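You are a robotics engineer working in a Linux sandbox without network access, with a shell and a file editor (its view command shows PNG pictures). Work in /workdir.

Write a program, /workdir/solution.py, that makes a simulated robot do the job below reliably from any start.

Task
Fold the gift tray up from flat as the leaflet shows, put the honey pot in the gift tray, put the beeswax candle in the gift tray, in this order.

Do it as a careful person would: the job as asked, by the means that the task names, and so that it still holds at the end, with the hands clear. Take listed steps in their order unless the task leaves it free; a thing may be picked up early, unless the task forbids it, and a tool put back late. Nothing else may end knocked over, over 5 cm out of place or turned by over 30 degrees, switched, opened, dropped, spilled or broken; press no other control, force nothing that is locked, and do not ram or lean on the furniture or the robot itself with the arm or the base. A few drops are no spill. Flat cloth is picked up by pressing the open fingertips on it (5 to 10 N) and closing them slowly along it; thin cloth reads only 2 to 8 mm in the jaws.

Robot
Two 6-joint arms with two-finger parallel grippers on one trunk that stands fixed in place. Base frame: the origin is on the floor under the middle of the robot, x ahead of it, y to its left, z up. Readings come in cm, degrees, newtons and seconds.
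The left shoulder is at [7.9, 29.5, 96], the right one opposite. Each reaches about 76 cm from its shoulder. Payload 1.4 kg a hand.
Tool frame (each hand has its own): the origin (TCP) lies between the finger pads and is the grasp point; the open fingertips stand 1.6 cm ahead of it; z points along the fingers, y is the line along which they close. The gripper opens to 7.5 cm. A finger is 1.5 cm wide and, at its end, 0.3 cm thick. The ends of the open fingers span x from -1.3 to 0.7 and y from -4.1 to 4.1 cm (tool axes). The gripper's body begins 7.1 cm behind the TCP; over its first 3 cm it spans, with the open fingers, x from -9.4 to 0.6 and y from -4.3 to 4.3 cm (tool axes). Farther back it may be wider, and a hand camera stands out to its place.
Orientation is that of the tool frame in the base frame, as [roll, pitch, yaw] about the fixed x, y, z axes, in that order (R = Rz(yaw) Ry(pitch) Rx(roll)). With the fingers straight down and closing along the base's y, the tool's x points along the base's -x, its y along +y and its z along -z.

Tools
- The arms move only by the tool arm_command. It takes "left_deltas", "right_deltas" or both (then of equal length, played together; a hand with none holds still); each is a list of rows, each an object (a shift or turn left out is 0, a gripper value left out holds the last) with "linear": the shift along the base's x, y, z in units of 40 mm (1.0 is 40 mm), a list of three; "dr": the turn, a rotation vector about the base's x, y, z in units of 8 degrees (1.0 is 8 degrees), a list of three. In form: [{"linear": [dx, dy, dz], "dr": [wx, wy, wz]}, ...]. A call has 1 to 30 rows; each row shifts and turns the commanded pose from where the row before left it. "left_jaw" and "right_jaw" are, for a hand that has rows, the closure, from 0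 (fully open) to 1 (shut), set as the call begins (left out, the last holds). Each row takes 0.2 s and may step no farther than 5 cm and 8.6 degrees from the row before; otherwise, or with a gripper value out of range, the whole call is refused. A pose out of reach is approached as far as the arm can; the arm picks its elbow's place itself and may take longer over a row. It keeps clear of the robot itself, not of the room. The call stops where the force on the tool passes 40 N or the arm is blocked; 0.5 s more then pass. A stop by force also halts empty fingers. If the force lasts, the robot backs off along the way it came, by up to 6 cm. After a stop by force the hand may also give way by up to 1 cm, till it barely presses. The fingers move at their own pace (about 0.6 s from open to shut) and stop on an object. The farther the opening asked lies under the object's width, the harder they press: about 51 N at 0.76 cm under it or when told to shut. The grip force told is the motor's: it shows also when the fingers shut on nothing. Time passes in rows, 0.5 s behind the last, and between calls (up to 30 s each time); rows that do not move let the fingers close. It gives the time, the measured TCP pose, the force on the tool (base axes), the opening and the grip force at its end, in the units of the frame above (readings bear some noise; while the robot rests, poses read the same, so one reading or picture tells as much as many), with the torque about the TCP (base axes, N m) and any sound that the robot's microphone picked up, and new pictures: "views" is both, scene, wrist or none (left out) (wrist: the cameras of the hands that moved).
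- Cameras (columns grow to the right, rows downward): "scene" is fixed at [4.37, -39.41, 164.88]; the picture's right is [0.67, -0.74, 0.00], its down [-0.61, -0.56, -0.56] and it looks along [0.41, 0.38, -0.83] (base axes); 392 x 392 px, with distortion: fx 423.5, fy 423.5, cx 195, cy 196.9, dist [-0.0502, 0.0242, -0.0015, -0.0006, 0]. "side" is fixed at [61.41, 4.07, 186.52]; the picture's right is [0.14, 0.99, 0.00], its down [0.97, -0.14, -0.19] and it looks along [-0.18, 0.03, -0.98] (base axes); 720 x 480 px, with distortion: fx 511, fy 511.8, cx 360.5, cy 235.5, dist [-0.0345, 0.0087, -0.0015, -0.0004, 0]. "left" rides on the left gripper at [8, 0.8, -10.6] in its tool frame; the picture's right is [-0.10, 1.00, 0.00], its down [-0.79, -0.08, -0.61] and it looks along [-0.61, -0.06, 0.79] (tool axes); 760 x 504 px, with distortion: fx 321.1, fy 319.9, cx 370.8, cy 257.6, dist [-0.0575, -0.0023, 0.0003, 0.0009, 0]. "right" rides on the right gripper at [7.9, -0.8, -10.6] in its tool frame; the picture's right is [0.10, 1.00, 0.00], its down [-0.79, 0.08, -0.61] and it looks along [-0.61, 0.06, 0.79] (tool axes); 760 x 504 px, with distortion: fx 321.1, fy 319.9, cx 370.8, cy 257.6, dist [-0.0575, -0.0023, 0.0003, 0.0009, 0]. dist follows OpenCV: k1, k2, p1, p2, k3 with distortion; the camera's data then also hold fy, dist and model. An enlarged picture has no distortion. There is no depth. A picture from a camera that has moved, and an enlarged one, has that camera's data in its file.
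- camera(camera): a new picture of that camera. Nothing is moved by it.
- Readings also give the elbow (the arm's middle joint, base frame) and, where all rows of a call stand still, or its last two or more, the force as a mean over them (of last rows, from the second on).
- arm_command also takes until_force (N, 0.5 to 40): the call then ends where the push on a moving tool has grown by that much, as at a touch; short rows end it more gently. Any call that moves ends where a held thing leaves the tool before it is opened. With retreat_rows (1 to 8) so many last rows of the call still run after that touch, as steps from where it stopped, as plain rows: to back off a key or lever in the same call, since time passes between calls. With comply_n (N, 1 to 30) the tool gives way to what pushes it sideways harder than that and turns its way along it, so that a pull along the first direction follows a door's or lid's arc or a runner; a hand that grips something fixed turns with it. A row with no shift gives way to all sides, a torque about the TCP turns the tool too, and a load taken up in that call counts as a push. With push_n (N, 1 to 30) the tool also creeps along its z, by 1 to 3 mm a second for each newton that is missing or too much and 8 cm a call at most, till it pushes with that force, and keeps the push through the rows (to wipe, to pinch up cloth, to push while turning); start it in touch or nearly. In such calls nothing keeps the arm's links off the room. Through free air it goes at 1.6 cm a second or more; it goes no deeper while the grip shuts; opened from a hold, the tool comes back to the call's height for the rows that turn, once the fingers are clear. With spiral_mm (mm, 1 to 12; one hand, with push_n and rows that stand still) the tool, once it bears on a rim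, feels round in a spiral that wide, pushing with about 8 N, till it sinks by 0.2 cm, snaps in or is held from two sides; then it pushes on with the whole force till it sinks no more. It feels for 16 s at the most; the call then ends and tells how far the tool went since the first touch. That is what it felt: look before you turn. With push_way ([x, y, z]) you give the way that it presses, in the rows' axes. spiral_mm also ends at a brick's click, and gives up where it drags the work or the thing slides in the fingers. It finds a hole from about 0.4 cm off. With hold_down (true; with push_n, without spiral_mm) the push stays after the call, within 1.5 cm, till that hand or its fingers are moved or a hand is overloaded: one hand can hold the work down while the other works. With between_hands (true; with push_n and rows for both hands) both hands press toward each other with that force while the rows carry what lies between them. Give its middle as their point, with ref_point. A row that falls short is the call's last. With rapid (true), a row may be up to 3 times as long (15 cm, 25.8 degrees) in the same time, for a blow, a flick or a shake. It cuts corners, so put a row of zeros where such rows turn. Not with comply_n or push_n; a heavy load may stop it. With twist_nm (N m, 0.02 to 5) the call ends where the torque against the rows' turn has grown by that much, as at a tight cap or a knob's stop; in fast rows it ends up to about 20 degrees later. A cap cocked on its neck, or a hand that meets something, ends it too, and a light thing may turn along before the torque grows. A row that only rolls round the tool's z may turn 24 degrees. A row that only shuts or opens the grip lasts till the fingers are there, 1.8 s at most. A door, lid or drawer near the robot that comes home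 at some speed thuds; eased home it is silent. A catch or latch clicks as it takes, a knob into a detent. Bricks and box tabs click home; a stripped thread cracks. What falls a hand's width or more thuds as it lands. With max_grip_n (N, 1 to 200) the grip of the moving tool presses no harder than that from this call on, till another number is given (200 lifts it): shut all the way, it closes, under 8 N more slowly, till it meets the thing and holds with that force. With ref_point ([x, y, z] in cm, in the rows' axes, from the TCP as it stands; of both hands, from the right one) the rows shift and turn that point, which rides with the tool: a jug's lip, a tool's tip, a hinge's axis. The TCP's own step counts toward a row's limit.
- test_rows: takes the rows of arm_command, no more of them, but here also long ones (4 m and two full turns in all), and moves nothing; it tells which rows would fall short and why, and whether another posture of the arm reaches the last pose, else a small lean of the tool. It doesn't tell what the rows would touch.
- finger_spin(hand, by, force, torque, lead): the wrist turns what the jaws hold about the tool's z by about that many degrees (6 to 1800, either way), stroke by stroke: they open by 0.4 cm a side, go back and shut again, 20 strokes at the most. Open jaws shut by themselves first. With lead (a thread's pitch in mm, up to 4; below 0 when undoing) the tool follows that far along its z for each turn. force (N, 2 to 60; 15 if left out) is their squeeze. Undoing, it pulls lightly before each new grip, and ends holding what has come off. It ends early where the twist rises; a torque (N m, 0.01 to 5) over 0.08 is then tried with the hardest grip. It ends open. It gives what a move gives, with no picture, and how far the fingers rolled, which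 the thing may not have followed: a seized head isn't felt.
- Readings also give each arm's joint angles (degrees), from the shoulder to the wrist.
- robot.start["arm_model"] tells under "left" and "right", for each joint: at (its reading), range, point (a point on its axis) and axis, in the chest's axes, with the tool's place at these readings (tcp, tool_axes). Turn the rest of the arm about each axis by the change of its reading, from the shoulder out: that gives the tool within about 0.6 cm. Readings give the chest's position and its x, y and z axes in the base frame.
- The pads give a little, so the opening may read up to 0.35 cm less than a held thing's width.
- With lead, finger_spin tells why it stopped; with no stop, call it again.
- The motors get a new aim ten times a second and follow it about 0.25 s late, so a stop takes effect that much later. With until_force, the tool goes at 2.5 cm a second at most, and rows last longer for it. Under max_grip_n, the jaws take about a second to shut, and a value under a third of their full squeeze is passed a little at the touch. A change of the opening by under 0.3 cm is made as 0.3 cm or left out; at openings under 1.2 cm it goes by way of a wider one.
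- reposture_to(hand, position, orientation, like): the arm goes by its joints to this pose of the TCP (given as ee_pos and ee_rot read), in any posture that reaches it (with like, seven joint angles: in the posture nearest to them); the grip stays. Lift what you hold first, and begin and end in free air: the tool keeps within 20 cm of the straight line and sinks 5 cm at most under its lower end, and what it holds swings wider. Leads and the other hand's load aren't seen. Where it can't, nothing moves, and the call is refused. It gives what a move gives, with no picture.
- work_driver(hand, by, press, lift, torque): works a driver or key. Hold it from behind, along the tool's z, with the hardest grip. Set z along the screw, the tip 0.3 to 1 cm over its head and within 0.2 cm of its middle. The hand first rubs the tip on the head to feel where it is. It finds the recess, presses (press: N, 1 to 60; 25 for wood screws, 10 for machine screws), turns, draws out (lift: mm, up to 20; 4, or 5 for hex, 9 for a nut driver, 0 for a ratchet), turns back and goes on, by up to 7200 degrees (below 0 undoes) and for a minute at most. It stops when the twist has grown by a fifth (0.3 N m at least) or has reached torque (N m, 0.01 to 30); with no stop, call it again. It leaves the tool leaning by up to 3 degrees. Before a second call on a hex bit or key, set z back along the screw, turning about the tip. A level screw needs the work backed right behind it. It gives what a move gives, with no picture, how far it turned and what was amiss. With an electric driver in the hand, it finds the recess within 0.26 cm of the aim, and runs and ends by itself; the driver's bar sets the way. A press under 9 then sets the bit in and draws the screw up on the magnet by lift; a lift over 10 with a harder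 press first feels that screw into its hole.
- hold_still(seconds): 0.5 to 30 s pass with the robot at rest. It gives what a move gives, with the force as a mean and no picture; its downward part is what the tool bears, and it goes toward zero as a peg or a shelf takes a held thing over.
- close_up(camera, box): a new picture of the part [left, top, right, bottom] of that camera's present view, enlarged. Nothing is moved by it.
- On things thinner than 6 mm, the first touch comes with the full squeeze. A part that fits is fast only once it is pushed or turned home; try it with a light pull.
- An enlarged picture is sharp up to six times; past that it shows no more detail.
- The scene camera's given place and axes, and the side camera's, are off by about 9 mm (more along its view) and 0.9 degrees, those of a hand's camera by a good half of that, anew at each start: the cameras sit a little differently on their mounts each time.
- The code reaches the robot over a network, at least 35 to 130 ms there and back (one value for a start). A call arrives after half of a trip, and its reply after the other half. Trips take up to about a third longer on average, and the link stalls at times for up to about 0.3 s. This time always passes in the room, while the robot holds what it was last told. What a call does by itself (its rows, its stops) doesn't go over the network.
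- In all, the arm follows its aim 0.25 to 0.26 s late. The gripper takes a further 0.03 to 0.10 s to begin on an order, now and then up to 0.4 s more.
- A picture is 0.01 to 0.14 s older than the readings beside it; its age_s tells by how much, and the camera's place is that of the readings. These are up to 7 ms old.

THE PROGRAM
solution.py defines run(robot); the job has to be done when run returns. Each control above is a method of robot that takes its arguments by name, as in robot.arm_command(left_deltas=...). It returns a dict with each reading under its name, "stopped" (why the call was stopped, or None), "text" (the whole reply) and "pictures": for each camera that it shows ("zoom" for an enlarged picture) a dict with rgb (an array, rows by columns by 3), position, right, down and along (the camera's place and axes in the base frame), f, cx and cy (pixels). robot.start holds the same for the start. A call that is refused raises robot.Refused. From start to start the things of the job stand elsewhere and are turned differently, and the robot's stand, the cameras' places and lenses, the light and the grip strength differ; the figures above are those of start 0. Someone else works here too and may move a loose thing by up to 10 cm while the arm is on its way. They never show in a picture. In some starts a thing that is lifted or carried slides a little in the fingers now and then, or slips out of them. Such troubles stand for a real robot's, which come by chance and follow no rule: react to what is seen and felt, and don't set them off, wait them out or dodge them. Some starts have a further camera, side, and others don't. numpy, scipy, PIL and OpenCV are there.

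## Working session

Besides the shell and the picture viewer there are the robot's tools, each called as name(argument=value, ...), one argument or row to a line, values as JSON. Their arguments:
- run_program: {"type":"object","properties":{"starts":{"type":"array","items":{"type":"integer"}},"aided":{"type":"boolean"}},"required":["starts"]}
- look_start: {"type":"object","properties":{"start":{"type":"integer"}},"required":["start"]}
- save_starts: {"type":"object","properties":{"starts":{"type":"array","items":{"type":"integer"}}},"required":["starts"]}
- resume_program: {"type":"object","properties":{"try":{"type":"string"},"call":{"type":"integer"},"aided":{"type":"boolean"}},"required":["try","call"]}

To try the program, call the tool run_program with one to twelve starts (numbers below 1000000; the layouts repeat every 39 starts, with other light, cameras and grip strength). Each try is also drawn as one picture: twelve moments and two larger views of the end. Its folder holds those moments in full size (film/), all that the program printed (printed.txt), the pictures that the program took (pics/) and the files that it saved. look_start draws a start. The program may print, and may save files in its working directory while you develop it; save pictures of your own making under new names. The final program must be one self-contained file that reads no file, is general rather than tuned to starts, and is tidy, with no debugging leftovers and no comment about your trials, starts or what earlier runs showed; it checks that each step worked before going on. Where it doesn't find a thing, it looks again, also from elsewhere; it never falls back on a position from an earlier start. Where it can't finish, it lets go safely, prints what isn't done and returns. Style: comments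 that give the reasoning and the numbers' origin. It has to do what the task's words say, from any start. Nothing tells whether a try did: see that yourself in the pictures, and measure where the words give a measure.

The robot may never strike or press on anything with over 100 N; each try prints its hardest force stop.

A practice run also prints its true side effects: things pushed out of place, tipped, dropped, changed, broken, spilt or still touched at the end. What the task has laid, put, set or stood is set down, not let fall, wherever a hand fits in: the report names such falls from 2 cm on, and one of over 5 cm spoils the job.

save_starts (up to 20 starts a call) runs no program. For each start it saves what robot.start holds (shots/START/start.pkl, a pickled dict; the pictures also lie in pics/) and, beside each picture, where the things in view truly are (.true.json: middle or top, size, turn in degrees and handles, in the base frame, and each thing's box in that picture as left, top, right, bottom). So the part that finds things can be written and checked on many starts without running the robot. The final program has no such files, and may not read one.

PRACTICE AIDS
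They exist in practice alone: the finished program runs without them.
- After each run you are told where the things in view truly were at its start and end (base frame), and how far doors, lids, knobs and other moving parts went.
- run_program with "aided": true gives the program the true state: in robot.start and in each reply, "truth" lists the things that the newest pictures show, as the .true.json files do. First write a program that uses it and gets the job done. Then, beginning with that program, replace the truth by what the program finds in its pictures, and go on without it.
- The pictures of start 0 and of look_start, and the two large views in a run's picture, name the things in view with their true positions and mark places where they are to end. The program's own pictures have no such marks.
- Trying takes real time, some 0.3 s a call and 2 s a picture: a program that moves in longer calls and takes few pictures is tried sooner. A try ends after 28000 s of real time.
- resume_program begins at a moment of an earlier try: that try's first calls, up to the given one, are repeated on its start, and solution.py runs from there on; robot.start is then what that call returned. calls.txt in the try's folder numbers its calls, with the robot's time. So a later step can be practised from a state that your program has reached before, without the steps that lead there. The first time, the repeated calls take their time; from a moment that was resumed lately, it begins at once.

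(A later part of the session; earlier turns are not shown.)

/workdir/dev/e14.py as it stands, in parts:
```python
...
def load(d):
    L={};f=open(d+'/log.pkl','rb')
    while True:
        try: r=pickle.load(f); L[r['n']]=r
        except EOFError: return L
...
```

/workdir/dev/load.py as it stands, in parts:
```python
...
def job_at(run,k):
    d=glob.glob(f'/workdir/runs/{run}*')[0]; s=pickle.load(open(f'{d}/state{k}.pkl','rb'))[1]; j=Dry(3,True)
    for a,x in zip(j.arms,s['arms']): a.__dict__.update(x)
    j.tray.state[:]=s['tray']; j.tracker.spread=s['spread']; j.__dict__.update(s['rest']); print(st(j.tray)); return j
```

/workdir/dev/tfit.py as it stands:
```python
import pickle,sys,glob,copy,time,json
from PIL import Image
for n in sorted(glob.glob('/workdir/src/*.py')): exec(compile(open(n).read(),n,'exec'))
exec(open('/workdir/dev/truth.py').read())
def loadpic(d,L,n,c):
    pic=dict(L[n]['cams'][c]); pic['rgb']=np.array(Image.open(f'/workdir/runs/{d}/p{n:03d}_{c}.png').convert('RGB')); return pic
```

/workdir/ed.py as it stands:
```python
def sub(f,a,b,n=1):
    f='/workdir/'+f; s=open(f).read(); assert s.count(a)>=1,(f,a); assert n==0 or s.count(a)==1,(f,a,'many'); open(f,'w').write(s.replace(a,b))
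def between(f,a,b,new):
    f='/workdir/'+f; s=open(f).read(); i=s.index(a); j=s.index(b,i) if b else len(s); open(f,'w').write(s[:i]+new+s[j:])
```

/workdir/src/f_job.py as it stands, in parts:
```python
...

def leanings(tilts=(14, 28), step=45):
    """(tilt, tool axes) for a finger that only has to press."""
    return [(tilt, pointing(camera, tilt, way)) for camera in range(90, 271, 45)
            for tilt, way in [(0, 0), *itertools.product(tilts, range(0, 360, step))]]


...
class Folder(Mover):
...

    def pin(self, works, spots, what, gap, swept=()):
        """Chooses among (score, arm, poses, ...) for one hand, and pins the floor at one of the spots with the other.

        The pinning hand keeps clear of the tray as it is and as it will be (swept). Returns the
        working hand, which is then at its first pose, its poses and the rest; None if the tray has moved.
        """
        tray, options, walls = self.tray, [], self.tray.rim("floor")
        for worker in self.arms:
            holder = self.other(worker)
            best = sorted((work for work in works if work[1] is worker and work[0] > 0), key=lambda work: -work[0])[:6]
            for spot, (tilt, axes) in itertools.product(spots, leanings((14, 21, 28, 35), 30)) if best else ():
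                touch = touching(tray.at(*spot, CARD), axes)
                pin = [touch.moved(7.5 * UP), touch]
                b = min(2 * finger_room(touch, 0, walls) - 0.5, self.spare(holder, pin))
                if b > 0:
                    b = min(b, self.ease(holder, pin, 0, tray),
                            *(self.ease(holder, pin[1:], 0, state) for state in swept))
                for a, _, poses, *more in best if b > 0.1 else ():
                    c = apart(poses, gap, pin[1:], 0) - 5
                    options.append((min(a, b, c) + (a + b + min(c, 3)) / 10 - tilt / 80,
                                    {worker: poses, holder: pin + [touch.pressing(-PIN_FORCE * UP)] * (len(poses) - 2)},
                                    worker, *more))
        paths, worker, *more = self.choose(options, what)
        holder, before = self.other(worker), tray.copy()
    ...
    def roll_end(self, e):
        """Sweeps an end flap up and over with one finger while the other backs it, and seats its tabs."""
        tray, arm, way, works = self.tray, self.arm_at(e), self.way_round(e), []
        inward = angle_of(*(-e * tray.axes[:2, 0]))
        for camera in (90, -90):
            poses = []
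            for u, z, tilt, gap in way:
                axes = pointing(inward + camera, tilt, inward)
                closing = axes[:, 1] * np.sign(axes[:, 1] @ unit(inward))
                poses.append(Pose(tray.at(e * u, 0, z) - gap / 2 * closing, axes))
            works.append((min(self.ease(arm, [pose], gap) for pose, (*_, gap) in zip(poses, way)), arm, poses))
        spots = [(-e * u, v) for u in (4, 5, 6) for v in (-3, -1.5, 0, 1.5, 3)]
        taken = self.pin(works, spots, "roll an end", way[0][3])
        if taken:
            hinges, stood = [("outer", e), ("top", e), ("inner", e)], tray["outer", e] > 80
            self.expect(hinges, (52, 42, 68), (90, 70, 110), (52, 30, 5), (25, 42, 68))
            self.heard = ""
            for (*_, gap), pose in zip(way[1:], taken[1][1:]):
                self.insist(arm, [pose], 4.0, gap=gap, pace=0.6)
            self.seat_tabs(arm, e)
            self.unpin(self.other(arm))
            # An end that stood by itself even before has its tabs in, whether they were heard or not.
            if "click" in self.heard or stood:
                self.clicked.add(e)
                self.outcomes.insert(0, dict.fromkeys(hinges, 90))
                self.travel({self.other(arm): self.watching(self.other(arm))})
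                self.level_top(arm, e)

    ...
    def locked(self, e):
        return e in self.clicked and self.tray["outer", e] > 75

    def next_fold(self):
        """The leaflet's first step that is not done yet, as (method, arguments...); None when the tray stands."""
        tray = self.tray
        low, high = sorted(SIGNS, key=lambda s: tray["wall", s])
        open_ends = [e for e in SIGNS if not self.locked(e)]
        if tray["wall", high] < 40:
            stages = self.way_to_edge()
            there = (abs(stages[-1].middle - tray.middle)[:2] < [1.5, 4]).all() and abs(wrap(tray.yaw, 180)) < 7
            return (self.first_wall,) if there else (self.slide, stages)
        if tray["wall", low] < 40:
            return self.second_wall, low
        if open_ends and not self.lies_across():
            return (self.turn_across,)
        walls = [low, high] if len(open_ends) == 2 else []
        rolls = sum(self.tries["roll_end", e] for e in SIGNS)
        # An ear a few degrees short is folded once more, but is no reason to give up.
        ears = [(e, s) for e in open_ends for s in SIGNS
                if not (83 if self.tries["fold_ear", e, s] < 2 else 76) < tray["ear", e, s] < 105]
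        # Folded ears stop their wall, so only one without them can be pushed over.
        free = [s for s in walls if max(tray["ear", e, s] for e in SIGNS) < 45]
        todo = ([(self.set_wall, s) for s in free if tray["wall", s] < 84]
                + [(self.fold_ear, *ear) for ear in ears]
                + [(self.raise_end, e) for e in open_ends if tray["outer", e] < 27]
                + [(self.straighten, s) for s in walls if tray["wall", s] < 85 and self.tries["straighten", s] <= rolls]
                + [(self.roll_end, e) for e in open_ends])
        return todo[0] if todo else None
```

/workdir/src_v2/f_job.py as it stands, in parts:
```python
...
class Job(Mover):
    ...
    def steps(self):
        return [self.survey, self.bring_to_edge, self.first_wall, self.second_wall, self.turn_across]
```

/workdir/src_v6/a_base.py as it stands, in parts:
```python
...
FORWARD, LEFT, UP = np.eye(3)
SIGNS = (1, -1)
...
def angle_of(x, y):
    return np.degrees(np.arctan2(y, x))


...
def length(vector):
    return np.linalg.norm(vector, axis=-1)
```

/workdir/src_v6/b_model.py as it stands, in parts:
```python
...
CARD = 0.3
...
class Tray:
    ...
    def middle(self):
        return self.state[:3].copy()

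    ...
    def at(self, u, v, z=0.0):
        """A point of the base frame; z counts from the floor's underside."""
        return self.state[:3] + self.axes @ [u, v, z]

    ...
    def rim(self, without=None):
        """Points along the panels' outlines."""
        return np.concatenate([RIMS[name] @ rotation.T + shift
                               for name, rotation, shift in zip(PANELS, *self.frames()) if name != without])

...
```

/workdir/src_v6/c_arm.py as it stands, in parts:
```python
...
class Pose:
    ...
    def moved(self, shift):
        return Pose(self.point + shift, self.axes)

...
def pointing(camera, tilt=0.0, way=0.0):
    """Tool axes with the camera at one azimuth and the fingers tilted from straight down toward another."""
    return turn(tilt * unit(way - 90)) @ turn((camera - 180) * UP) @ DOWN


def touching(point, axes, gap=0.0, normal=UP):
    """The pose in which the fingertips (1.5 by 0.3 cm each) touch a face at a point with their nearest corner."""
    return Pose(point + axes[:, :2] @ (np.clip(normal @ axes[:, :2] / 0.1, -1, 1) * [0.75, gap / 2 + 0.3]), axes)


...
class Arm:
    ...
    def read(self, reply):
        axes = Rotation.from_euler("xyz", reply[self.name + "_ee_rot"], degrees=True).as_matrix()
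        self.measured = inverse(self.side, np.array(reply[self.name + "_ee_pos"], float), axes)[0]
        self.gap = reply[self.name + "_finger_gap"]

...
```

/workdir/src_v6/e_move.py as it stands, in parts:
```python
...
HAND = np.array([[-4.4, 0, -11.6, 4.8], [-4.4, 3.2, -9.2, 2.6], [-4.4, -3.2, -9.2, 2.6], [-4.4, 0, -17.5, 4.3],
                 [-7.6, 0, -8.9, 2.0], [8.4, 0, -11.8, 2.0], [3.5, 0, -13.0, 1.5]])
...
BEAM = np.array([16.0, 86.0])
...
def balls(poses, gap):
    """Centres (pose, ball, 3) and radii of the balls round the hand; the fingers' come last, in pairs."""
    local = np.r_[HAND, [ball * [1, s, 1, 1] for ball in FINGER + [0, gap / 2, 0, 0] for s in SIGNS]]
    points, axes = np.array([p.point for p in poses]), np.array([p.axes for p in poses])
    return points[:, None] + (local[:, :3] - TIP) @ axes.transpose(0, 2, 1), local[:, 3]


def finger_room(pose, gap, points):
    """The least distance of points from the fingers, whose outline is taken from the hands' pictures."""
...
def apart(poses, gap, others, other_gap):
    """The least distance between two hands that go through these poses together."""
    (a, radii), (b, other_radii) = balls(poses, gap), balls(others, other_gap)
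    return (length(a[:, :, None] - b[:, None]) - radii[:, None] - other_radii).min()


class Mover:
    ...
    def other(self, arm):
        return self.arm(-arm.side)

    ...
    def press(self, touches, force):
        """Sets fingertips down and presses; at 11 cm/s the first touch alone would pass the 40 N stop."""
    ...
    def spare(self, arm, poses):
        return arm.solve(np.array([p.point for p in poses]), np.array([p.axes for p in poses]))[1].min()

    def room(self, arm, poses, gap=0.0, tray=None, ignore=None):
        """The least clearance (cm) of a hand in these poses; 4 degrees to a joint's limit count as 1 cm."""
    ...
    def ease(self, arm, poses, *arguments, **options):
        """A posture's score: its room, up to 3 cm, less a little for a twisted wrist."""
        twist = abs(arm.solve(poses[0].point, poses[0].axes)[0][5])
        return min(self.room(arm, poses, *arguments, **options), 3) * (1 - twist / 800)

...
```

View /workdir/runs/067_start92/film.png

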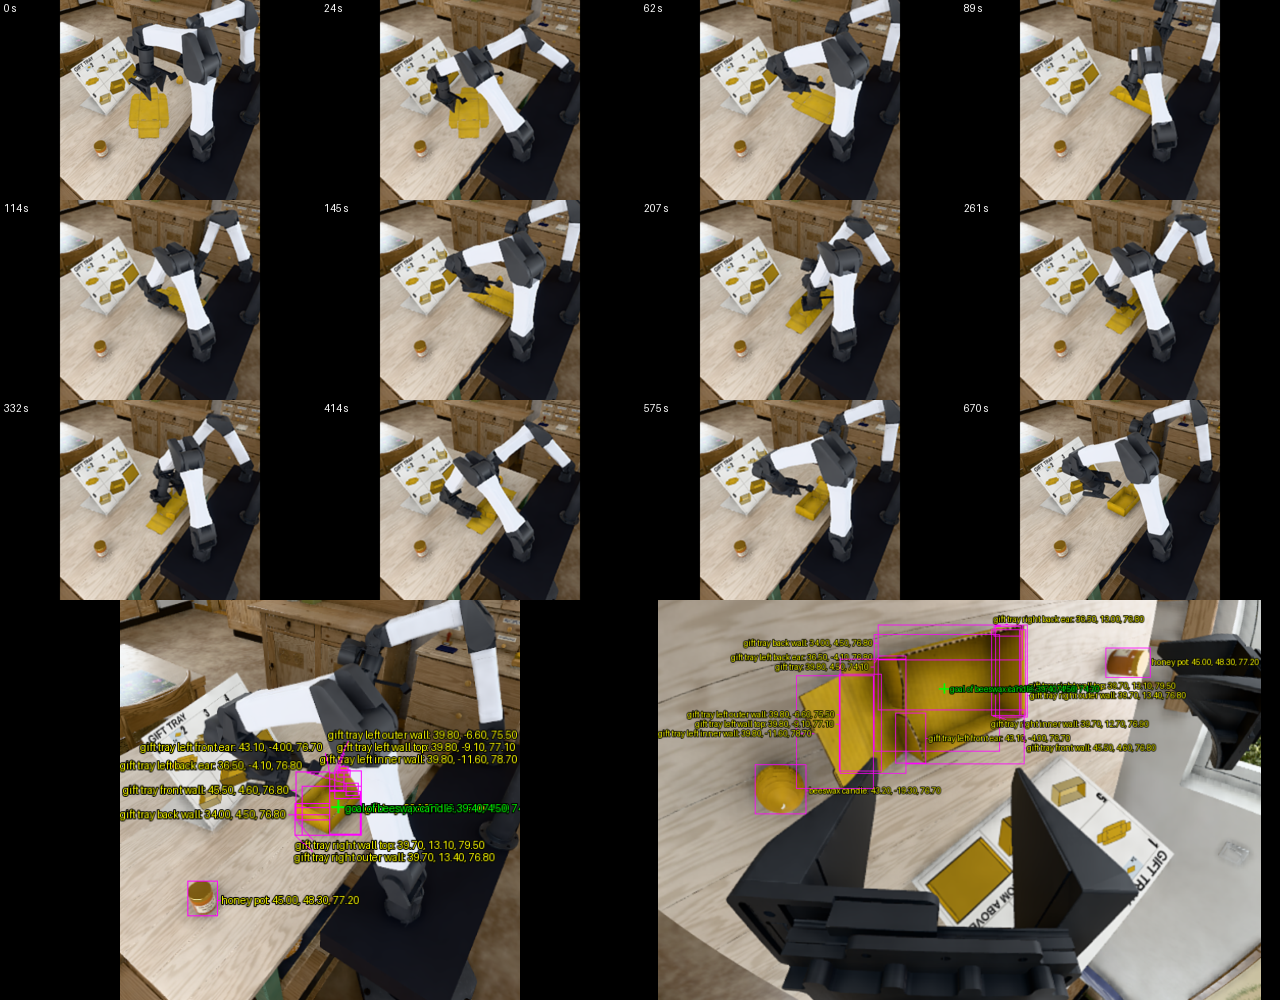

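```bash
cd /workdir && cat dev/load.py; cat dev/dry.py | head -90
```

```text
# exec this: job_at(run,k) gives a Dry job in the state of a checkpoint
import sys; _a=sys.argv; __n=__name__; __name__='x'; exec(open('/workdir/dev/dry.py').read()); __name__=__n
h=open('/workdir/dev/hook.py').read(); exec(h[h.index('def st(t)'):h.index('def install')])
np.set_printoptions(precision=1,suppress=True,linewidth=200)
def job_at(run,k):
    d=glob.glob(f'/workdir/runs/{run}*')[0]; s=pickle.load(open(f'{d}/state{k}.pkl','rb'))[1]; j=Dry(3,True)
    for a,x in zip(j.arms,s['arms']): a.__dict__.update(x)
    j.tray.state[:]=s['tray']; j.tracker.spread=s['spread']; j.__dict__.update(s['rest']); print(st(j.tray)); return j
# dry run of the planning on all layouts: the tray does what the program expects
exec(open('/workdir/dev/tfit.py').read())
import traceback
LAY=np.load('/workdir/layouts.npy')
class Dry(Job):
    def __init__(s,k,verbose):
        class R: start=pickle.load(open(f'/workdir/shots/{k}/start.pkl','rb'))
        Job.__init__(s,R); s.k=k; s.log=[]; s.verbose=verbose; s.rows=0
        _,edge,dx,y,yaw,px,py,cx,cy,*_=LAY[k]; s.edge=edge
        s.tray.state[[0,1,5]]=edge+dx,y,wrap(yaw,180)
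        s.things={'honey pot':np.array([edge+px,py,74]),'beeswax candle':np.array([edge+cx,cy,74])}
        rng=np.random.default_rng(k+SEED)
        for a in s.arms: a.error[6:12]=rng.normal(size=6)*[1,1,1,1.5,1.5,2]*0.8
        s.travel({a:Pose([34,30*a.side,CRUISE+4],pointing(180)) for a in s.arms})
    def call(s,control,**kw):
        for a in s.arms:
            a.measured=a.planned.copy()
            if a.name+'_jaw' in kw: a.gap=max(getattr(s,'ming',0.2),7.5*(1-kw[a.name+'_jaw']))
        s.rows+=max([len(v) for k,v in kw.items() if 'deltas' in k]+[0])+2.5+5*kw.get('seconds',0)
        s.heard+='click'
        return {'stopped':None}
    def look(s,*a,guesses=(),**k):
        s.looks=getattr(s,'looks',0)+len(a)
        if guesses: s.tray.state[:]=guesses[0].state
        return []
    def picture(s,arm): return None,None
    def notice(s,*a,**k): return list(s.things)
    def holds(s,*a): return True
    def peek(s,arm): pass
    def confirm(s,name): pass
    def seat_tabs(s,*a):
        s.ming=0.9; Job.seat_tabs(s,*a); s.ming=0.2
    def objection(s,paths,margin=0): return next((a.name+" hand" for a,p in paths.items() if s.spare(a,p)<0.5),"")
    def choose(s,options,what,*a,**k):
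        options=list(options); t=time.time()
        r=Job.choose(s,options,what,*a,**k); best=max(o[0] for o in options)
        s.log.append('%s %.1f'%(what.split()[0],best))
        if s.verbose: print('   ',what,len(options),'%.1f'%best,[x for x in r[1:] if isinstance(x,(tuple,int,float))],*[f'{arm.name[0]} {p[-1].point} cam{angle_of(*p[-1].axes[:2,0]):.0f} tilt{np.degrees(np.arccos(-p[-1].axes[2,2])):.0f} way{angle_of(*p[-1].axes[:2,2]):.0f}' for arm,p in r[0].items()])
        return r
SEED=0
real_contrast=edge_contrast
def edge_contrast(view,state,*spot): return real_contrast(view,state,*spot) if view else 2-abs(state.face(*spot)[0][2]-TABLE-3)
def find_table_edge(*a): return None
if __name__=='__main__':
    k1=int(sys.argv[1]); ks=[int(x) for x in sys.argv[2:]] or range(39)
    for k in ks:
        t=time.time(); j=Dry(k,len(ks)<3)
        try:
            for _ in range(k1):
                step=j.next_step()
                if not step: break
                step[0](*step[1:]); j.review()
            r='ok'
        except Failed as e:
            r='FAILED '+str(e)
            if len(ks)<3: traceback.print_exc()
        print(k,'e%.0f'%j.edge,'(%.0f,%.0f)'%tuple(j.tray.middle[:2]),r,'|',', '.join(j.log),'| %.0fs cpu %.0fs'%(j.rows*0.2,time.time()-t),flush=True)
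```

```bash
cd /workdir && cat > dev/r1.py <<'E'
exec(open('/workdir/dev/load.py').read())
import sys
for k in (15,16,19,22):
    j=job_at('067_start92',k); print(j.things)
    def pin(works,spots,what,gap,swept=()):
        tray=j.tray; walls=tray.rim('floor')
        print(' works',[round(w[0],2) for w in works])
        w=max(works,key=lambda w:w[0]); arm=w[1]; holder=j.other(arm); poses=w[2]
        for ww in works:
            print('   ',[round(j.spare(arm,[p])) for p in ww[2]],[round(j.room(arm,[p],5),1) for p in ww[2]])
        out=[]
        for spot,(tilt,axes) in itertools.product(spots,leanings((14,21,28,35),30)):
            touch=touching(tray.at(*spot,CARD),axes); p=[touch.moved(7.5*UP),touch]
            b0=2*finger_room(touch,0,walls)-0.5; b1=j.spare(holder,p); b2=j.ease(holder,p,0,tray); c=apart(poses,gap,p[1:],0)-5
            out.append((min(b0,b1,b2,c),spot,tilt,round(angle_of(*axes[:2,0])),round(angle_of(*axes[:2,2])),round(b0,1),round(b1,1),round(b2,1),round(c,1)))
        out.sort(key=lambda o:-o[0])
        print(' n>0.1',sum(o[0]>0.1 for o in out))
        for o in out[:8]: print('   ',o)
    j.pin=pin
    j.roll_end(1 if k==15 else -1)
E
python3 dev/r1.py 2>&1 | sed 's/np.float64//g'
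```

```text
(33.6,4.3,0.0) y91.4 W87/88 E88/91/89/87 O33/2/1/32/0/2
{'honey pot': array([44.2, 48.8, 74. ]), 'beeswax candle': array([ 42.7, -19.4,  74. ])}
 works [(-12.47), (2.87)]
    [-63, -65, -53, -47, -42, -42, -38, -32, -28, -24, -21, -19, -19, -20] [(-15.8), (-16.2), (-13.1), (-11.8), (-10.5), (-10.4), (-9.5), (-8.1), (-7.1), (-6.0), (-5.1), (-4.8), (-4.8), (-5.0)]
    [43, 52, 52, 53, 54, 54, 54, 55, 56, 59, 55, 54, 56, 56] [(10.6), (9.2), (9.5), (10.4), (10.9), (10.3), (10.3), (10.2), (9.6), (9.4), (9.0), (8.7), (8.4), (8.3)]
 n>0.1 11
    ((0.7566858257139515), (-4, 1.5), 35, 175, 30, (1.3), (43.4), (1.8), (0.8))
    ((0.5281934823783159), (-4, 3), 28, 177, 60, (0.5), (48.6), (1.4), (0.8))
    ((0.32905726077229147), (-5, 0), 35, 129, 0, (0.3), (24.6), (1.2), (0.6))
    ((0.2791129477977492), (-5, 3), 28, 177, 30, (0.3), (46.5), (1.2), (1.1))
    ((0.2723480528633968), (-4, 3), 28, 177, 30, (0.3), (48.6), (1.2), (0.3))
    ((0.27176095712294135), (-6, 1.5), 35, 180, 0, (0.8), (51.6), (1.2), (0.3))
    ((0.21092214487636252), (-4, 0), 35, 175, 60, (0.2), (47.6), (1.1), (1.2))
    ((0.20388243546896767), (-5, 3), 21, 178, 60, (0.3), (54.9), (1.3), (0.2))
(33.6,4.3,0.0) y91.7 W88/87 E89/89/89/87 O90/90/90/30/1/2
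{'honey pot': array([44.2, 48.8, 74. ]), 'beeswax candle': array([ 42.7, -19.5,  74. ])}
 works [(2.85), (-8.65)]
    [46, 57, 59, 57, 56, 58, 59, 59, 62, 54, 48, 46, 48, 48] [(6.2), (2.4), (2.8), (4.5), (5.8), (5.2), (5.9), (7.1), (7.9), (9.0), (9.4), (9.0), (8.5), (8.4)]
    [-43, -42, -37, -32, -28, -28, -25, -21, -19, -16, -14, -13, -13, -13] [(-10.8), (-10.5), (-9.1), (-8.1), (-7.1), (-7.0), (-6.4), (-5.4), (-4.6), (-4.0), (-3.4), (-3.1), (-3.2), (-3.3)]
 n>0.1 3
    ((0.7113879020958342), (4, 1.5), 35, -175, -30, (0.7), (27.6), (1.6), (0.8))
    ((0.25750840683034415), (4, 3), 28, -177, -30, (0.4), (32.3), (1.0), (0.3))
    ((0.12312595356043188), (5, 1.5), 28, -177, -30, (0.1), (33.6), (1.1), (0.2))
    ((0.09669660932797464), (6, 1.5), 35, 180, 0, (0.1), (32.5), (0.9), (0.3))
    ((-0.03383509717618027), (5, 3), 28, -177, -30, (-0.0), (30.7), (0.9), (1.1))
    ((-0.10772341465398405), (4, 0), 35, -175, -30, (0.5), (30.4), (1.4), (-0.1))
    ((-0.1325954803478666), (4, 1.5), 28, -131, 0, (-0.0), (32.2), (0.9), (-0.1))
    ((-0.1732487309295152), (6, 3), 21, 88, -60, (0.2), (36.4), (1.1), (-0.2))
(36.3,4.4,0.0) y90.4 W88/88 E89/89/89/87 O91/90/90/30/1/2
{'honey pot': array([44.2, 48.8, 74. ]), 'beeswax candle': array([ 42.6, -19.5,  74. ])}
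 works [(1.5), (-8.58)]
    [44, 57, 57, 55, 54, 56, 56, 57, 59, 51, 45, 42, 44, 45] [(4.7), (0.5), (1.4), (3.2), (4.9), (4.3), (5.1), (6.6), (7.6), (8.6), (9.1), (9.1), (8.5), (8.4)]
    [-43, -42, -37, -33, -29, -29, -26, -23, -20, -17, -15, -14, -14, -15] [(-10.7), (-10.5), (-9.2), (-8.2), (-7.3), (-7.2), (-6.6), (-5.6), (-4.9), (-4.3), (-3.8), (-3.5), (-3.6), (-3.6)]
 n>0.1 4
    ((0.5558205706266377), (4, 1.5), 35, -175, -30, (0.6), (32.9), (1.5), (0.8))
    ((0.3127137491621266), (4, 3), 28, -177, -30, (0.3), (37.6), (1.3), (0.3))
    ((0.13057259265100285), (5, 1.5), 28, -177, -30, (0.1), (39.3), (1.1), (0.2))
    ((0.12056550255393406), (6, 1.5), 35, 180, 0, (0.1), (37.0), (1.1), (0.4))
    ((-0.007578853435183497), (5, 3), 28, -177, -30, (-0.0), (36.1), (0.9), (1.1))
    ((-0.11372316480910971), (6, 0), 35, 85, -30, (-0.1), (31.5), (0.8), (-0.1))
    ((-0.1277925620192537), (4, 0), 35, -175, -30, (0.6), (36.0), (1.5), (-0.1))
    ((-0.23314363650509584), (4, 1.5), 28, -177, -60, (-0.2), (45.5), (0.7), (0.1))
(39.0,4.5,0.0) y90.6 W88/88 E89/89/89/88 O90/90/90/29/3/4
{'honey pot': array([44.2, 48.8, 74. ]), 'beeswax candle': array([ 42.6, -19.2,  74. ])}
 works [(0.23), (-8.87)]
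    [41, 54, 54, 51, 50, 52, 52, 53, 55, 47, 39, 35, 37, 37] [(3.6), (-0.7), (-0.2), (2.0), (3.8), (3.4), (4.6), (6.1), (7.1), (8.0), (8.5), (8.6), (8.2), (7.8)]
    [-45, -44, -39, -35, -32, -31, -29, -25, -23, -20, -18, -17, -17, -17] [(-11.1), (-10.9), (-9.7), (-8.8), (-7.9), (-7.8), (-7.2), (-6.3), (-5.6), (-5.0), (-4.5), (-4.2), (-4.3), (-4.3)]
 n>0.1 5
    ((0.5540192664579928), (4, 1.5), 35, -175, -30, (0.6), (38.3), (1.5), (0.8))
    ((0.30905390117553466), (4, 3), 28, -177, -30, (0.3), (42.9), (1.3), (0.3))
    ((0.25527761914768865), (6, 1.5), 35, 180, 0, (0.3), (41.6), (1.2), (0.4))
    ((0.16039307269252134), (5, 1.5), 28, -177, -30, (0.3), (44.9), (1.2), (0.2))
    ((0.11678182407568949), (5, 3), 28, -177, -30, (0.1), (41.6), (1.1), (1.1))
    ((-0.04853277380082721), (6, 0), 35, 85, -30, (-0.0), (36.2), (0.9), (-0.0))
    ((-0.120292948537978), (4, 1.5), 28, -177, -60, (-0.1), (51.9), (0.8), (0.1))
    ((-0.12518921767970959), (4, 0), 35, -175, -30, (0.7), (41.6), (1.6), (-0.1))
```

```bash
cd /workdir && sed -n '/=== step 19 /,$p' runs/067_start92/out.txt | grep -E "test|===" | cut -c1-150; grep -h "choose roll" runs/06[2467]*/out.txt | cut -c20-120 | sort | awk '{print}' | head -80
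```

```text
=== step 19 call 353 t595
   test left  (row 7: the arm would meet the robot's body; short by 2.2 cm and 4.0 d
   test left  (row 6: the arm would meet the robot's body; short by 2.2 cm and 4.0 d
   test left  (row 7: the arm would meet the robot's body; short by 1.2 cm and 2.0 d
   test left  (row 6: the arm would meet the robot's body; short by 1.0 cm and 2.0 d
=== step 20 call 367 t608
   test left  (row 7: the arm would meet the robot's body; short by 2.2 cm and 4.0 d
   test left  (row 6: the arm would meet the robot's body; short by 2.2 cm and 4.0 d
   test left  (row 7: the arm would meet the robot's body; short by 1.2 cm and 2.0 d
   test left  (row 6: the arm would meet the robot's body; short by 1.1 cm and 2.0 d
=== step 21 call 381 t622
   test left  (row 4: the arm would meet the other arm; short by 1.8 cm and 10.0 deg
=== step 22 call 395 t642
=== step 23 call 406 t657
nd 1005 best 0.8 took 0.3 [] l cam-179 tilt0 way0 r cam178 tilt21 way60
nd 1022 best 0.9 took 0.9 [] l cam178 tilt0 way0 r cam175 tilt35 way30
nd 1029 best 0.9 took 0.7 [] l cam179 tilt0 way0 r cam129 tilt35 way0
nd 1086 best 0.9 took 0.6 [] l cam179 tilt0 way0 r cam177 tilt28 way60
nd 1133 best 0.4 took 0.3 [] r cam170 tilt0 way0 l cam88 tilt21 way-60
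nd 1153 best 1.1 took 0.7 [] r cam180 tilt0 way0 l cam-177 tilt28 way-60
nd 1181 best 0.5 took 0.5 [] r cam174 tilt0 way0 l cam85 tilt35 way-60
nd 1182 best 0.8 took 0.8 [] r cam179 tilt0 way0 l cam-175 tilt35 way-30
nd 1203 best 0.8 took 0.8 [] r cam178 tilt0 way0 l cam-175 tilt35 way-30
nd 1207 best 0.8 took 0.8 [] l cam-179 tilt0 way0 r cam175 tilt35 way30
nd 1211 best 0.8 took 0.8 [] r cam178 tilt0 way0 l cam-175 tilt35 way-30
nd 1220 best 0.9 took 0.7 [] l cam178 tilt0 way0 r cam-85 tilt35 way60
nd 1262 best 1.0 took 1.0 [] r cam-179 tilt0 way0 l cam85 tilt35 way-60
nd 1274 best 0.7 took 0.7 [] r cam179 tilt0 way0 l cam85 tilt35 way-60
nd 1293 best 0.8 took 0.8 [] l cam179 tilt0 way0 r cam175 tilt35 way30
nd 1353 best 1.1 took 0.8 [] l cam-173 tilt0 way0 r cam-85 tilt35 way60
nd 1396 best 0.7 took 0.7 [] r cam-172 tilt0 way0 l cam85 tilt35 way-60
nd 1438 best 0.8 took 0.8 [] l cam179 tilt0 way0 r cam-85 tilt35 way60
nd 1438 best 1.0 took 1.0 [] l cam178 tilt0 way0 r cam-85 tilt35 way60
nd 1465 best 1.3 took 1.3 [] l cam170 tilt0 way0 r cam134 tilt21 way30
nd 1470 best 1.2 took 0.7 [] l cam170 tilt0 way0 r cam136 tilt21 way120
nd 823 best 0.9 took 0.9 [] l cam179 tilt0 way0 r cam175 tilt35 way30
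nd 824 best 0.5 took 0.5 [] r cam180 tilt0 way0 l cam-175 tilt35 way-30
nd 824 best 0.8 took 0.8 [] r cam178 tilt0 way0 l cam-175 tilt35 way-30
nd 825 best 0.7 took 0.7 [] r cam177 tilt0 way0 l cam-175 tilt35 way-30
nd 827 best 0.5 took 0.1 [] l cam180 tilt0 way0 r cam177 tilt28 way30
nd 847 best 0.8 took 0.8 [] r cam178 tilt0 way0 l cam-175 tilt35 way-30
nd 849 best 0.4 took 0.4 [] r cam178 tilt0 way0 l cam-175 tilt35 way-30
nd 853 best 0.5 took 0.5 [] r cam-180 tilt0 way0 l cam-175 tilt35 way-30
nd 853 best 0.6 took 0.6 [] l cam179 tilt0 way0 r cam175 tilt35 way30
nd 857 best 0.7 took 0.7 [] r cam180 tilt0 way0 l cam-175 tilt35 way-30
nd 860 best 0.7 took 0.7 [] r cam180 tilt0 way0 l cam-175 tilt35 way-30
nd 862 best 0.8 took 0.1 [] r cam178 tilt0 way0 l cam-177 tilt28 way-30
nd 868 best 0.7 took 0.7 [] r cam-179 tilt0 way0 l cam-175 tilt35 way-30
nd 868 best 0.8 took 0.1 [] r cam178 tilt0 way0 l cam-177 tilt28 way-30
nd 869 best 0.7 took 0.7 [] r cam179 tilt0 way0 l cam-175 tilt35 way-30
nd 879 best 0.6 took 0.6 [] r cam180 tilt0 way0 l cam-175 tilt35 way-30
nd 880 best 0.6 took 0.6 [] r cam-179 tilt0 way0 l cam-175 tilt35 way-30
nd 889 best 0.8 took 0.8 [] r cam180 tilt0 way0 l cam-175 tilt35 way-30
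nd 895 best 0.7 took 0.1 [] r cam180 tilt0 way0 l cam-177 tilt28 way-30
nd 901 best 0.7 took 0.1 [] r cam180 tilt0 way0 l cam-177 tilt28 way-30
nd 907 best 0.7 took 0.1 [] r cam179 tilt0 way0 l cam-177 tilt28 way-30
nd 908 best 0.6 took 0.6 [] r cam179 tilt0 way0 l cam-175 tilt35 way-30
nd 909 best 0.7 took 0.7 [] r cam-178 tilt0 way0 l cam-175 tilt35 way-30
nd 910 best 0.9 took 0.9 [] l cam178 tilt0 way0 r cam175 tilt35 way30
nd 912 best 0.7 took 0.7 [] r cam179 tilt0 way0 l cam-175 tilt35 way-30
nd 917 best 0.8 took 0.8 [] l cam178 tilt0 way0 r cam175 tilt35 way30
nd 919 best 0.8 took 0.8 [] l cam178 tilt0 way0 r cam175 tilt35 way30
nd 928 best 0.8 took 0.8 [] l cam179 tilt0 way0 r cam175 tilt35 way30
nd 944 best 0.5 took 0.5 [] r cam180 tilt0 way0 l cam-175 tilt35 way-30
nd 961 best 0.8 took 0.6 [] l cam180 tilt0 way0 r cam129 tilt35 way0
nd 961 best 0.8 took 0.7 [] l cam180 tilt0 way0 r cam129 tilt35 way0
nd 962 best 0.8 took 0.7 [] l cam-180 tilt0 way0 r cam177 tilt28 way60
nd 966 best 0.8 took 0.7 [] l cam179 tilt0 way0 r cam129 tilt35 way0
nd 970 best 0.5 took 0.5 [] l cam179 tilt0 way0 r cam129 tilt35 way0
nd 971 best 0.8 took 0.8 [] l cam179 tilt0 way0 r cam175 tilt35 way30
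nd 971 best 0.8 took 0.8 [] r cam179 tilt0 way0 l cam-177 tilt28 way-60
nd 972 best 0.9 took 0.6 [] l cam178 tilt0 way0 r cam129 tilt35 way0
nd 977 best 0.8 took 0.8 [] l cam179 tilt0 way0 r cam175 tilt35 way30
nd 977 best 0.9 took 0.6 [] l cam178 tilt0 way0 r cam177 tilt28 way60
nd 982 best 0.8 took 0.8 [] l cam179 tilt0 way0 r cam129 tilt35 way0
nd 988 best 0.8 took 0.8 [] l cam-178 tilt0 way0 r cam175 tilt35 way30
nd 989 best 0.8 took 0.7 [] l cam180 tilt0 way0 r cam129 tilt35 way0
nd 992 best 0.9 took 0.7 [] l cam179 tilt0 way0 r cam177 tilt28 way60
nd 995 best 0.8 took 0.8 [] l cam-179 tilt0 way0 r cam175 tilt35 way30
nd 999 best 0.8 took 0.8 [] l cam-179 tilt0 way0 r cam175 tilt35 way30
```

```bash
cd /workdir && cat > dev/r2.py <<'E'
exec(open('/workdir/dev/load.py').read())
import sys
for k in (16,22):
    j=job_at('067_start92',k)
    def pin(works,spots,what,gap,swept=()):
        tray=j.tray; walls=tray.rim('floor'); t0=time.time()
        w=max(works,key=lambda w:w[0]); arm=w[1]; holder=j.other(arm); poses=w[2]
        out=[]
        for u,v,camera,tilt,way in itertools.product((3,4,5,6),(-3,-1.5,0,1.5,3),range(60,301,20),(14,21,28,35,42),range(-120,1,15)):
            axes=pointing(camera,tilt,way)
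            touch=touching(tray.at(u,v,CARD),axes); p=[touch.moved(7.5*UP),touch]
            b0=2*finger_room(touch,0,walls)-0.5
            if b0<0.1: continue
            c=apart(poses,gap,p[1:],0)-5
            if c<0: continue
            b2=j.ease(holder,p,0,tray)
            cen,rad=balls(p,0); beam=(length(np.maximum(cen[:,:len(HAND)][...,::2]-BEAM,0))-rad[:len(HAND)]).min()
            out.append((round(min(b0,b2,c),2),u,v,camera,tilt,way,round(b0,1),round(b2,1),round(c,1),'beam',round(beam,1),'spare',round(j.spare(holder,p))))
        out.sort(key=lambda o:-o[0])
        print(' n>0.1',sum(o[0]>0.1 for o in out),time.time()-t0)
        for o in out[:30]: print('   ',o)
    j.pin=pin
    j.roll_end(-1)
E
python3 dev/r2.py 2>&1 | sed 's/np.float64//g; s/[()]//g'
```

```text
33.6,4.3,0.0 y91.7 W88/87 E89/89/89/87 O90/90/90/30/1/2
 n>0.1 20 1.2423570156097412
    0.71, 4, 1.5, 180, 35, -30, 0.7, 1.6, 0.8, 'beam', 0.7, 'spare', 28
    0.51, 3, 0, 180, 42, -30, 0.7, 1.7, 0.5, 'beam', 1.5, 'spare', 25
    0.5, 5, 1.5, 180, 35, -15, 0.5, 1.1, 0.6, 'beam', 0.1, 'spare', 29
    0.44, 3, 1.5, 180, 35, -45, 0.6, 1.5, 0.4, 'beam', 1.6, 'spare', 30
    0.43, 4, 3, 180, 28, -45, 0.4, 1.4, 0.6, 'beam', 0.8, 'spare', 33
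    0.41, 3, 1.5, 200, 35, -30, 0.4, 1.3, 1.0, 'beam', 1.0, 'spare', 26
    0.38, 3, 0, 200, 42, -15, 0.4, 1.3, 0.4, 'beam', 1.3, 'spare', 25
    0.37, 4, 0, 200, 42, -15, 0.4, 1.3, 1.2, 'beam', 1.2, 'spare', 23
    0.33, 3, 0, 200, 42, -30, 0.3, 1.2, 1.5, 'beam', 1.7, 'spare', 23
    0.31, 3, -3, 200, 42, -30, 0.3, 1.2, 0.3, 'beam', 4.7, 'spare', 29
    0.31, 3, -1.5, 200, 42, -30, 0.3, 1.2, 0.8, 'beam', 3.2, 'spare', 26
    0.31, 4, -1.5, 200, 42, -15, 0.9, 1.8, 0.3, 'beam', 2.7, 'spare', 26
    0.28, 5, 0, 200, 42, 0, 0.3, 1.2, 0.4, 'beam', 1.2, 'spare', 28
    0.27, 4, -1.5, 220, 42, 0, 0.4, 1.3, 0.3, 'beam', 3.8, 'spare', 28
    0.26, 4, 3, 180, 28, -30, 0.4, 1.0, 0.3, 'beam', 0.0, 'spare', 32
    0.22, 4, 0, 220, 35, 0, 0.3, 1.2, 0.2, 'beam', 3.1, 'spare', 31
    0.2, 3, 0, 200, 35, -30, 1.0, 1.8, 0.2, 'beam', 2.5, 'spare', 29
    0.18, 4, 1.5, 200, 28, -30, 0.2, 1.1, 0.5, 'beam', 1.9, 'spare', 32
    0.13, 4, 1.5, 220, 28, 0, 0.1, 1.0, 0.2, 'beam', 2.7, 'spare', 35
    0.12, 5, 1.5, 180, 28, -30, 0.1, 1.1, 0.2, 'beam', 1.5, 'spare', 34
    0.1, 3, 1.5, 220, 28, -15, 0.1, 1.0, 0.4, 'beam', 2.7, 'spare', 32
    0.1, 4, 1.5, 80, 35, -75, 0.1, 1.0, 0.2, 'beam', 7.9, 'spare', 31
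    0.04, 4, 0, 180, 42, -15, 1.2, 1.9, 0.0, 'beam', 1.0, 'spare', 27
39.0,4.5,0.0 y90.6 W88/88 E89/89/89/88 O90/90/90/29/3/4
 n>0.1 23 1.2209806442260742
    0.66, 5, 1.5, 180, 35, -15, 0.7, 1.6, 0.7, 'beam', 5.6, 'spare', 39
    0.56, 4, 3, 180, 28, -45, 0.6, 1.5, 0.6, 'beam', 6.2, 'spare', 44
    0.55, 4, 1.5, 180, 35, -30, 0.6, 1.5, 0.8, 'beam', 6.1, 'spare', 38
    0.48, 3, 0, 180, 42, -30, 1.0, 1.9, 0.5, 'beam', 6.9, 'spare', 36
    0.46, 3, 1.5, 180, 35, -45, 0.7, 1.7, 0.5, 'beam', 7.0, 'spare', 41
    0.45, 4, 0, 200, 42, -15, 0.5, 1.4, 1.1, 'beam', 6.6, 'spare', 33
    0.36, 3, 0, 200, 42, -15, 0.4, 1.3, 0.4, 'beam', 6.6, 'spare', 35
    0.31, 3, -1.5, 200, 42, -30, 0.3, 1.2, 0.8, 'beam', 8.6, 'spare', 37
    0.31, 3, 0, 200, 42, -30, 0.3, 1.2, 1.5, 'beam', 7.1, 'spare', 34
    0.31, 4, 3, 180, 28, -30, 0.3, 1.3, 0.3, 'beam', 5.4, 'spare', 43
    0.29, 3, -3, 200, 42, -30, 0.3, 1.2, 0.3, 'beam', 10.1, 'spare', 40
    0.28, 4, -1.5, 200, 42, -15, 0.9, 1.8, 0.3, 'beam', 8.1, 'spare', 36
    0.26, 6, 1.5, 180, 35, 0, 0.3, 1.2, 0.4, 'beam', 5.4, 'spare', 42
    0.23, 4, -1.5, 220, 42, 0, 0.4, 1.3, 0.2, 'beam', 9.2, 'spare', 38
    0.21, 3, 0, 200, 35, -30, 0.9, 1.8, 0.2, 'beam', 7.9, 'spare', 41
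    0.21, 4, 0, 220, 35, 0, 0.5, 1.4, 0.2, 'beam', 8.5, 'spare', 41
    0.19, 3, 1.5, 200, 35, -30, 0.2, 1.1, 1.0, 'beam', 6.4, 'spare', 37
    0.18, 4, 1.5, 220, 28, 0, 0.3, 1.2, 0.2, 'beam', 8.1, 'spare', 43
    0.16, 5, 1.5, 180, 28, -30, 0.3, 1.2, 0.2, 'beam', 6.9, 'spare', 45
    0.13, 3, 0, 80, 42, -60, 0.2, 1.1, 0.1, 'beam', 12.0, 'spare', 35
    0.13, 4, 1.5, 200, 28, -30, 0.1, 1.1, 0.5, 'beam', 7.3, 'spare', 44
    0.12, 5, 0, 200, 42, 0, 0.1, 1.0, 0.3, 'beam', 6.6, 'spare', 37
    0.12, 5, 3, 180, 28, -30, 0.1, 1.1, 1.1, 'beam', 5.4, 'spare', 42
    0.1, 4, 1.5, 80, 35, -75, 0.2, 1.1, 0.1, 'beam', 13.3, 'spare', 43
    0.08, 4, 0, 180, 42, -15, 1.3, 2.2, 0.1, 'beam', 6.4, 'spare', 36
    0.0, 3, 1.5, 180, 35, -30, 1.3, 2.2, 0.0, 'beam', 6.1, 'spare', 40
```

```bash
cd /workdir && python3 - <<'E'
exec(open('/workdir/ed.py').read())
sub('src/f_job.py','''def leanings(tilts=(14, 28), step=45):
    """(tilt, tool axes) for a finger that only has to press."""
    return [(tilt, pointing(camera, tilt, way)) for camera in range(90, 271, 45)
''','''def leanings(tilts=(14, 28), step=45, spin=45):
    """(tilt, tool axes) for a finger that only has to press, in steps of the lean's way and of the hand's spin."""
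    return [(tilt, pointing(camera, tilt, way)) for camera in np.arange(90, 271, spin)
''')
sub('src/f_job.py','''    def pin(self, works, spots, what, gap, swept=()):''','''    def pin(self, works, spots, what, gap, swept=(), leans=((14, 21, 28, 35), 30)):''')
sub('src/f_job.py','''itertools.product(spots, leanings((14, 21, 28, 35), 30)) if best else ():''','''itertools.product(spots, leanings(*leans)) if best else ():''')
sub('src/f_job.py','''                b = min(2 * finger_room(touch, 0, walls) - 0.5, self.spare(holder, pin))
                if b > 0:
''','''                b = 2 * finger_room(touch, 0, walls) - 0.5
                if b > 0 and (b := min(b, self.spare(holder, pin))) > 0:
''')
sub('src/f_job.py','''        spots = [(-e * u, v) for u in (4, 5, 6) for v in (-3, -1.5, 0, 1.5, 3)]
        taken = self.pin(works, spots, "roll an end", way[0][3])
''','''        # Between the rolling hand and the other end few postures are left, so they are sought in fine steps.
        spots = [(-e * u, v) for u in (3, 4, 5, 6) for v in (-3, -1.5, 0, 1.5, 3)]
        taken = self.pin(works, spots, "roll an end", way[0][3], leans=((14, 21, 28, 35, 42), 15, 22.5))
''')
sub('src/f_job.py','''        open_ends = [e for e in SIGNS if not self.locked(e)]
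''','''        # The second end is the harder one to pin for, so that is the one with the pin nearer to the robot's middle.
        open_ends = sorted((e for e in SIGNS if not self.locked(e)), key=lambda e: abs(tray.at(e, 0)[1]))
''')
E
python3 dev/dry.py 60 14 0 | grep -E "roll|cpu"; python3 mk.py 45 067_start92 16
```

```text
    roll an end 5536 0.9 [] r [33.  -3.9 74.8] cam180 tilt0 way0 l [33.67  9.05 74.75] cam-152 tilt35 way-15
    roll an end 4307 0.7 [] l [33.  11.9 74.8] cam-180 tilt0 way0 r [30.69  0.24 74.65] cam176 tilt28 way45
14 e21 (33,4) ok | slide 3.2, slide 3.4, seesaw 2.2, tip 2.8, drag 4.6, drag 6.2, push 2.3, push 2.3, fold 1.9, fold 0.7, fold 1.4, fold 0.7, rock 1.6, rock 1.6, roll 0.9, roll 0.7, put 2.6, put 1.9 | 572s cpu 28s
    roll an end 5639 0.9 [] r [36.  -1.9 74.8] cam180 tilt0 way0 l [36.67 11.05 74.75] cam-152 tilt35 way-15
    roll an end 3986 0.7 [] l [36.  13.9 74.8] cam-180 tilt0 way0 r [33.69  2.24 74.65] cam176 tilt28 way45
0 e29 (36,6) ok | slide 2.4, slide 2.9, seesaw 2.2, tip 3.4, drag 4.6, drag 6.2, push 2.3, push 2.4, fold 1.9, fold 0.7, fold 1.3, fold 0.7, rock 1.6, rock 1.6, roll 0.9, roll 0.7, put 2.6, put 1.9 | 571s cpu 27s
resume 067_start92 call 312
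```

```bash
cd /workdir && python3 - <<'E'
exec(open('/workdir/ed.py').read())
sub('src/f_job.py','''        # The second end is the harder one to pin for, so that is the one with the pin nearer to the robot's middle.
        open_ends = sorted((e for e in SIGNS if not self.locked(e)), key=lambda e: abs(tray.at(e, 0)[1]))
''','''        open_ends = [e for e in SIGNS if not self.locked(e)]
''')
sub('src/f_job.py','''                + [(self.roll_end, e) for e in open_ends])
''','''                # The second roll is the harder one to pin for, so it gets the pin nearer to the robot's middle.
                + [(self.roll_end, e) for e in sorted(open_ends, key=lambda e: abs(tray.at(e, 0)[1]))])
''')
E
python3 mk.py 45 067_start92 16; cat runs/067_start92/calls.txt | sed -n '310,314p'
```

```text
resume 067_start92 call 312
310 549.6 s arm_command
311 549.7 s camera
312 549.8 s camera
313 553.4 s test_rows
314 553.4 s test_rows
```

resume_program(
  try="067_start92",
  call=312,
  aided=true,
)

```text
start 92: the program ran to its end; ended at 776 s after 185 calls; force stops 0; side effects: none; picture: runs/068_start92/film.png
truly, at the start (base frame, cm): gift tray middle [44.5, 13.4, 74.1], turned -53.0 degrees; honey pot middle [45.0, 48.3, 77.2], turned -102.0 degrees; gift tray inside top [44.8, 13.6, 74.3], turned -53.0 degrees; beeswax candle middle [43.2, -19.3, 76.7], turned -112.0 degrees; gift tray left wall top middle [35.9, 25.0, 74.1], turned to -0.0 degrees (shut 90.0, open 0.0); gift tray left inner wall middle [34.1, 27.3, 74.1], turned to -0.0 degrees (shut 90.0, open 0.0); gift tray left outer wall middle [37.6, 22.6, 74.1], turned to 0.0 degrees (shut 90.0, open 0.0); gift tray left front ear middle [31.4, 17.3, 74.1], turned to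 -0.0 degrees (shut 90.0, open 0.0); gift tray front wall middle [37.9, 8.4, 74.1], turned to -0.0 degrees (shut 90.0, open 0.0); gift tray left back ear middle [44.5, 27.1, 74.1], turned to 0.0 degrees (shut 90.0, open 0.0); gift tray right front ear middle [44.5, -0.3, 74.1], turned to -0.0 degrees (shut 90.0, open 0.0); gift tray back wall middle [51.2, 18.4, 74.1], turned to -0.0 degrees (shut 90.0, open 0.0); gift tray right outer wall middle [51.4, 4.2, 74.1], turned to 0.0 degrees (shut 90.0, open 0.0); gift tray right wall top middle [53.2, 1.8, 74.1], turned to -0.0 degrees (shut 90.0, open 0.0); gift tray right inner wall middle [55.0, -0.6, 74.1], turned to -0.0 degrees (shut 90.0, open 0.0); gift tray right back ear middle [57.6, 9.5, 74.1], turned to -0.0 degrees (shut 90.0, open 0.0)
truly, at the end (base frame, cm): gift tray middle [37.0, 4.4, 74.1], turned 90.0 degrees; honey pot middle [37.1, 8.0, 77.5], turned 158.0 degrees; gift tray inside top [36.6, 4.4, 74.3], turned 90.0 degrees; beeswax candle middle [37.0, 1.1, 77.0], turned -121.0 degrees; gift tray right wall top middle [37.0, 13.0, 79.5], turned to 86.7 degrees (shut 90.0, open 0.0); gift tray left wall top middle [37.0, -4.1, 79.5], turned to 86.6 degrees (shut 90.0, open 0.0); gift tray right outer wall middle [37.0, 13.3, 76.8], turned to 89.5 degrees (shut 90.0, open 0.0); gift tray left outer wall middle [37.0, -4.4, 76.8], turned to 89.5 degrees (shut 90.0, open 0.0); gift tray right inner wall middle [37.0, 12.6, 76.9], turned to 92.5 degrees (shut 90.0, open 0.0); gift tray left inner wall middle [37.0, -3.7, 76.9], turned to 92.6 degrees (shut 90.0, open 0.0); gift tray right back ear middle [33.8, 12.9, 76.7], turned to 89.5 degrees (shut 90.0, open 0.0); gift tray left back ear middle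 [33.8, -4.1, 76.7], turned to 89.5 degrees (shut 90.0, open 0.0); gift tray right front ear middle [40.2, 13.0, 76.7], turned to 89.5 degrees (shut 90.0, open 0.0); gift tray left front ear middle [40.2, -4.1, 76.7], turned to 89.5 degrees (shut 90.0, open 0.0); gift tray back wall middle [31.3, 4.4, 76.8], turned to 89.4 degrees (shut 90.0, open 0.0); gift tray front wall middle [42.7, 4.5, 76.8], turned to 89.4 degrees (shut 90.0, open 0.0)
truly, parts that move: gift tray left wall top turns from 90 (shut) to 0 (open) degrees: -0 at the start, -0 to 99.8 on the way, 86.6 at the end; gift tray left inner wall turns from 90 (shut) to 0 (open) degrees: -0 at the start, -0 to 111.7 on the way, 92.6 at the end; gift tray left outer wall turns from 90 (shut) to 0 (open) degrees: 0 at the start, -4.4 to 90.5 on the way, 89.5 at the end; gift tray left front ear turns from 90 (shut) to 0 (open) degrees: -0 at the start, -74.9 to 154.8 on the way, 89.5 at the end; gift tray front wall turns from 90 (shut) to 0 (open) degrees: -0 at the start, -0 to 159.9 on the way, 89.4 at the end; gift tray left back ear turns from 90 (shut) to 0 (open) degrees: 0 at the start, -32 to 157 on the way, 89.5 at the end; gift tray right front ear turns from 90 (shut) to 0 (open) degrees: -0 at the start, -74.9 to 155.1 on the way, 89.5 at the end; gift tray back wall turns from 90 (shut) to 0 (open) degrees: -0 at the start, -0 to 147.9 on the way, 89.4 at the end
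roll_end: no posture was found to roll an end
roll_end: no posture was found to roll an end
finished after 23 steps
```

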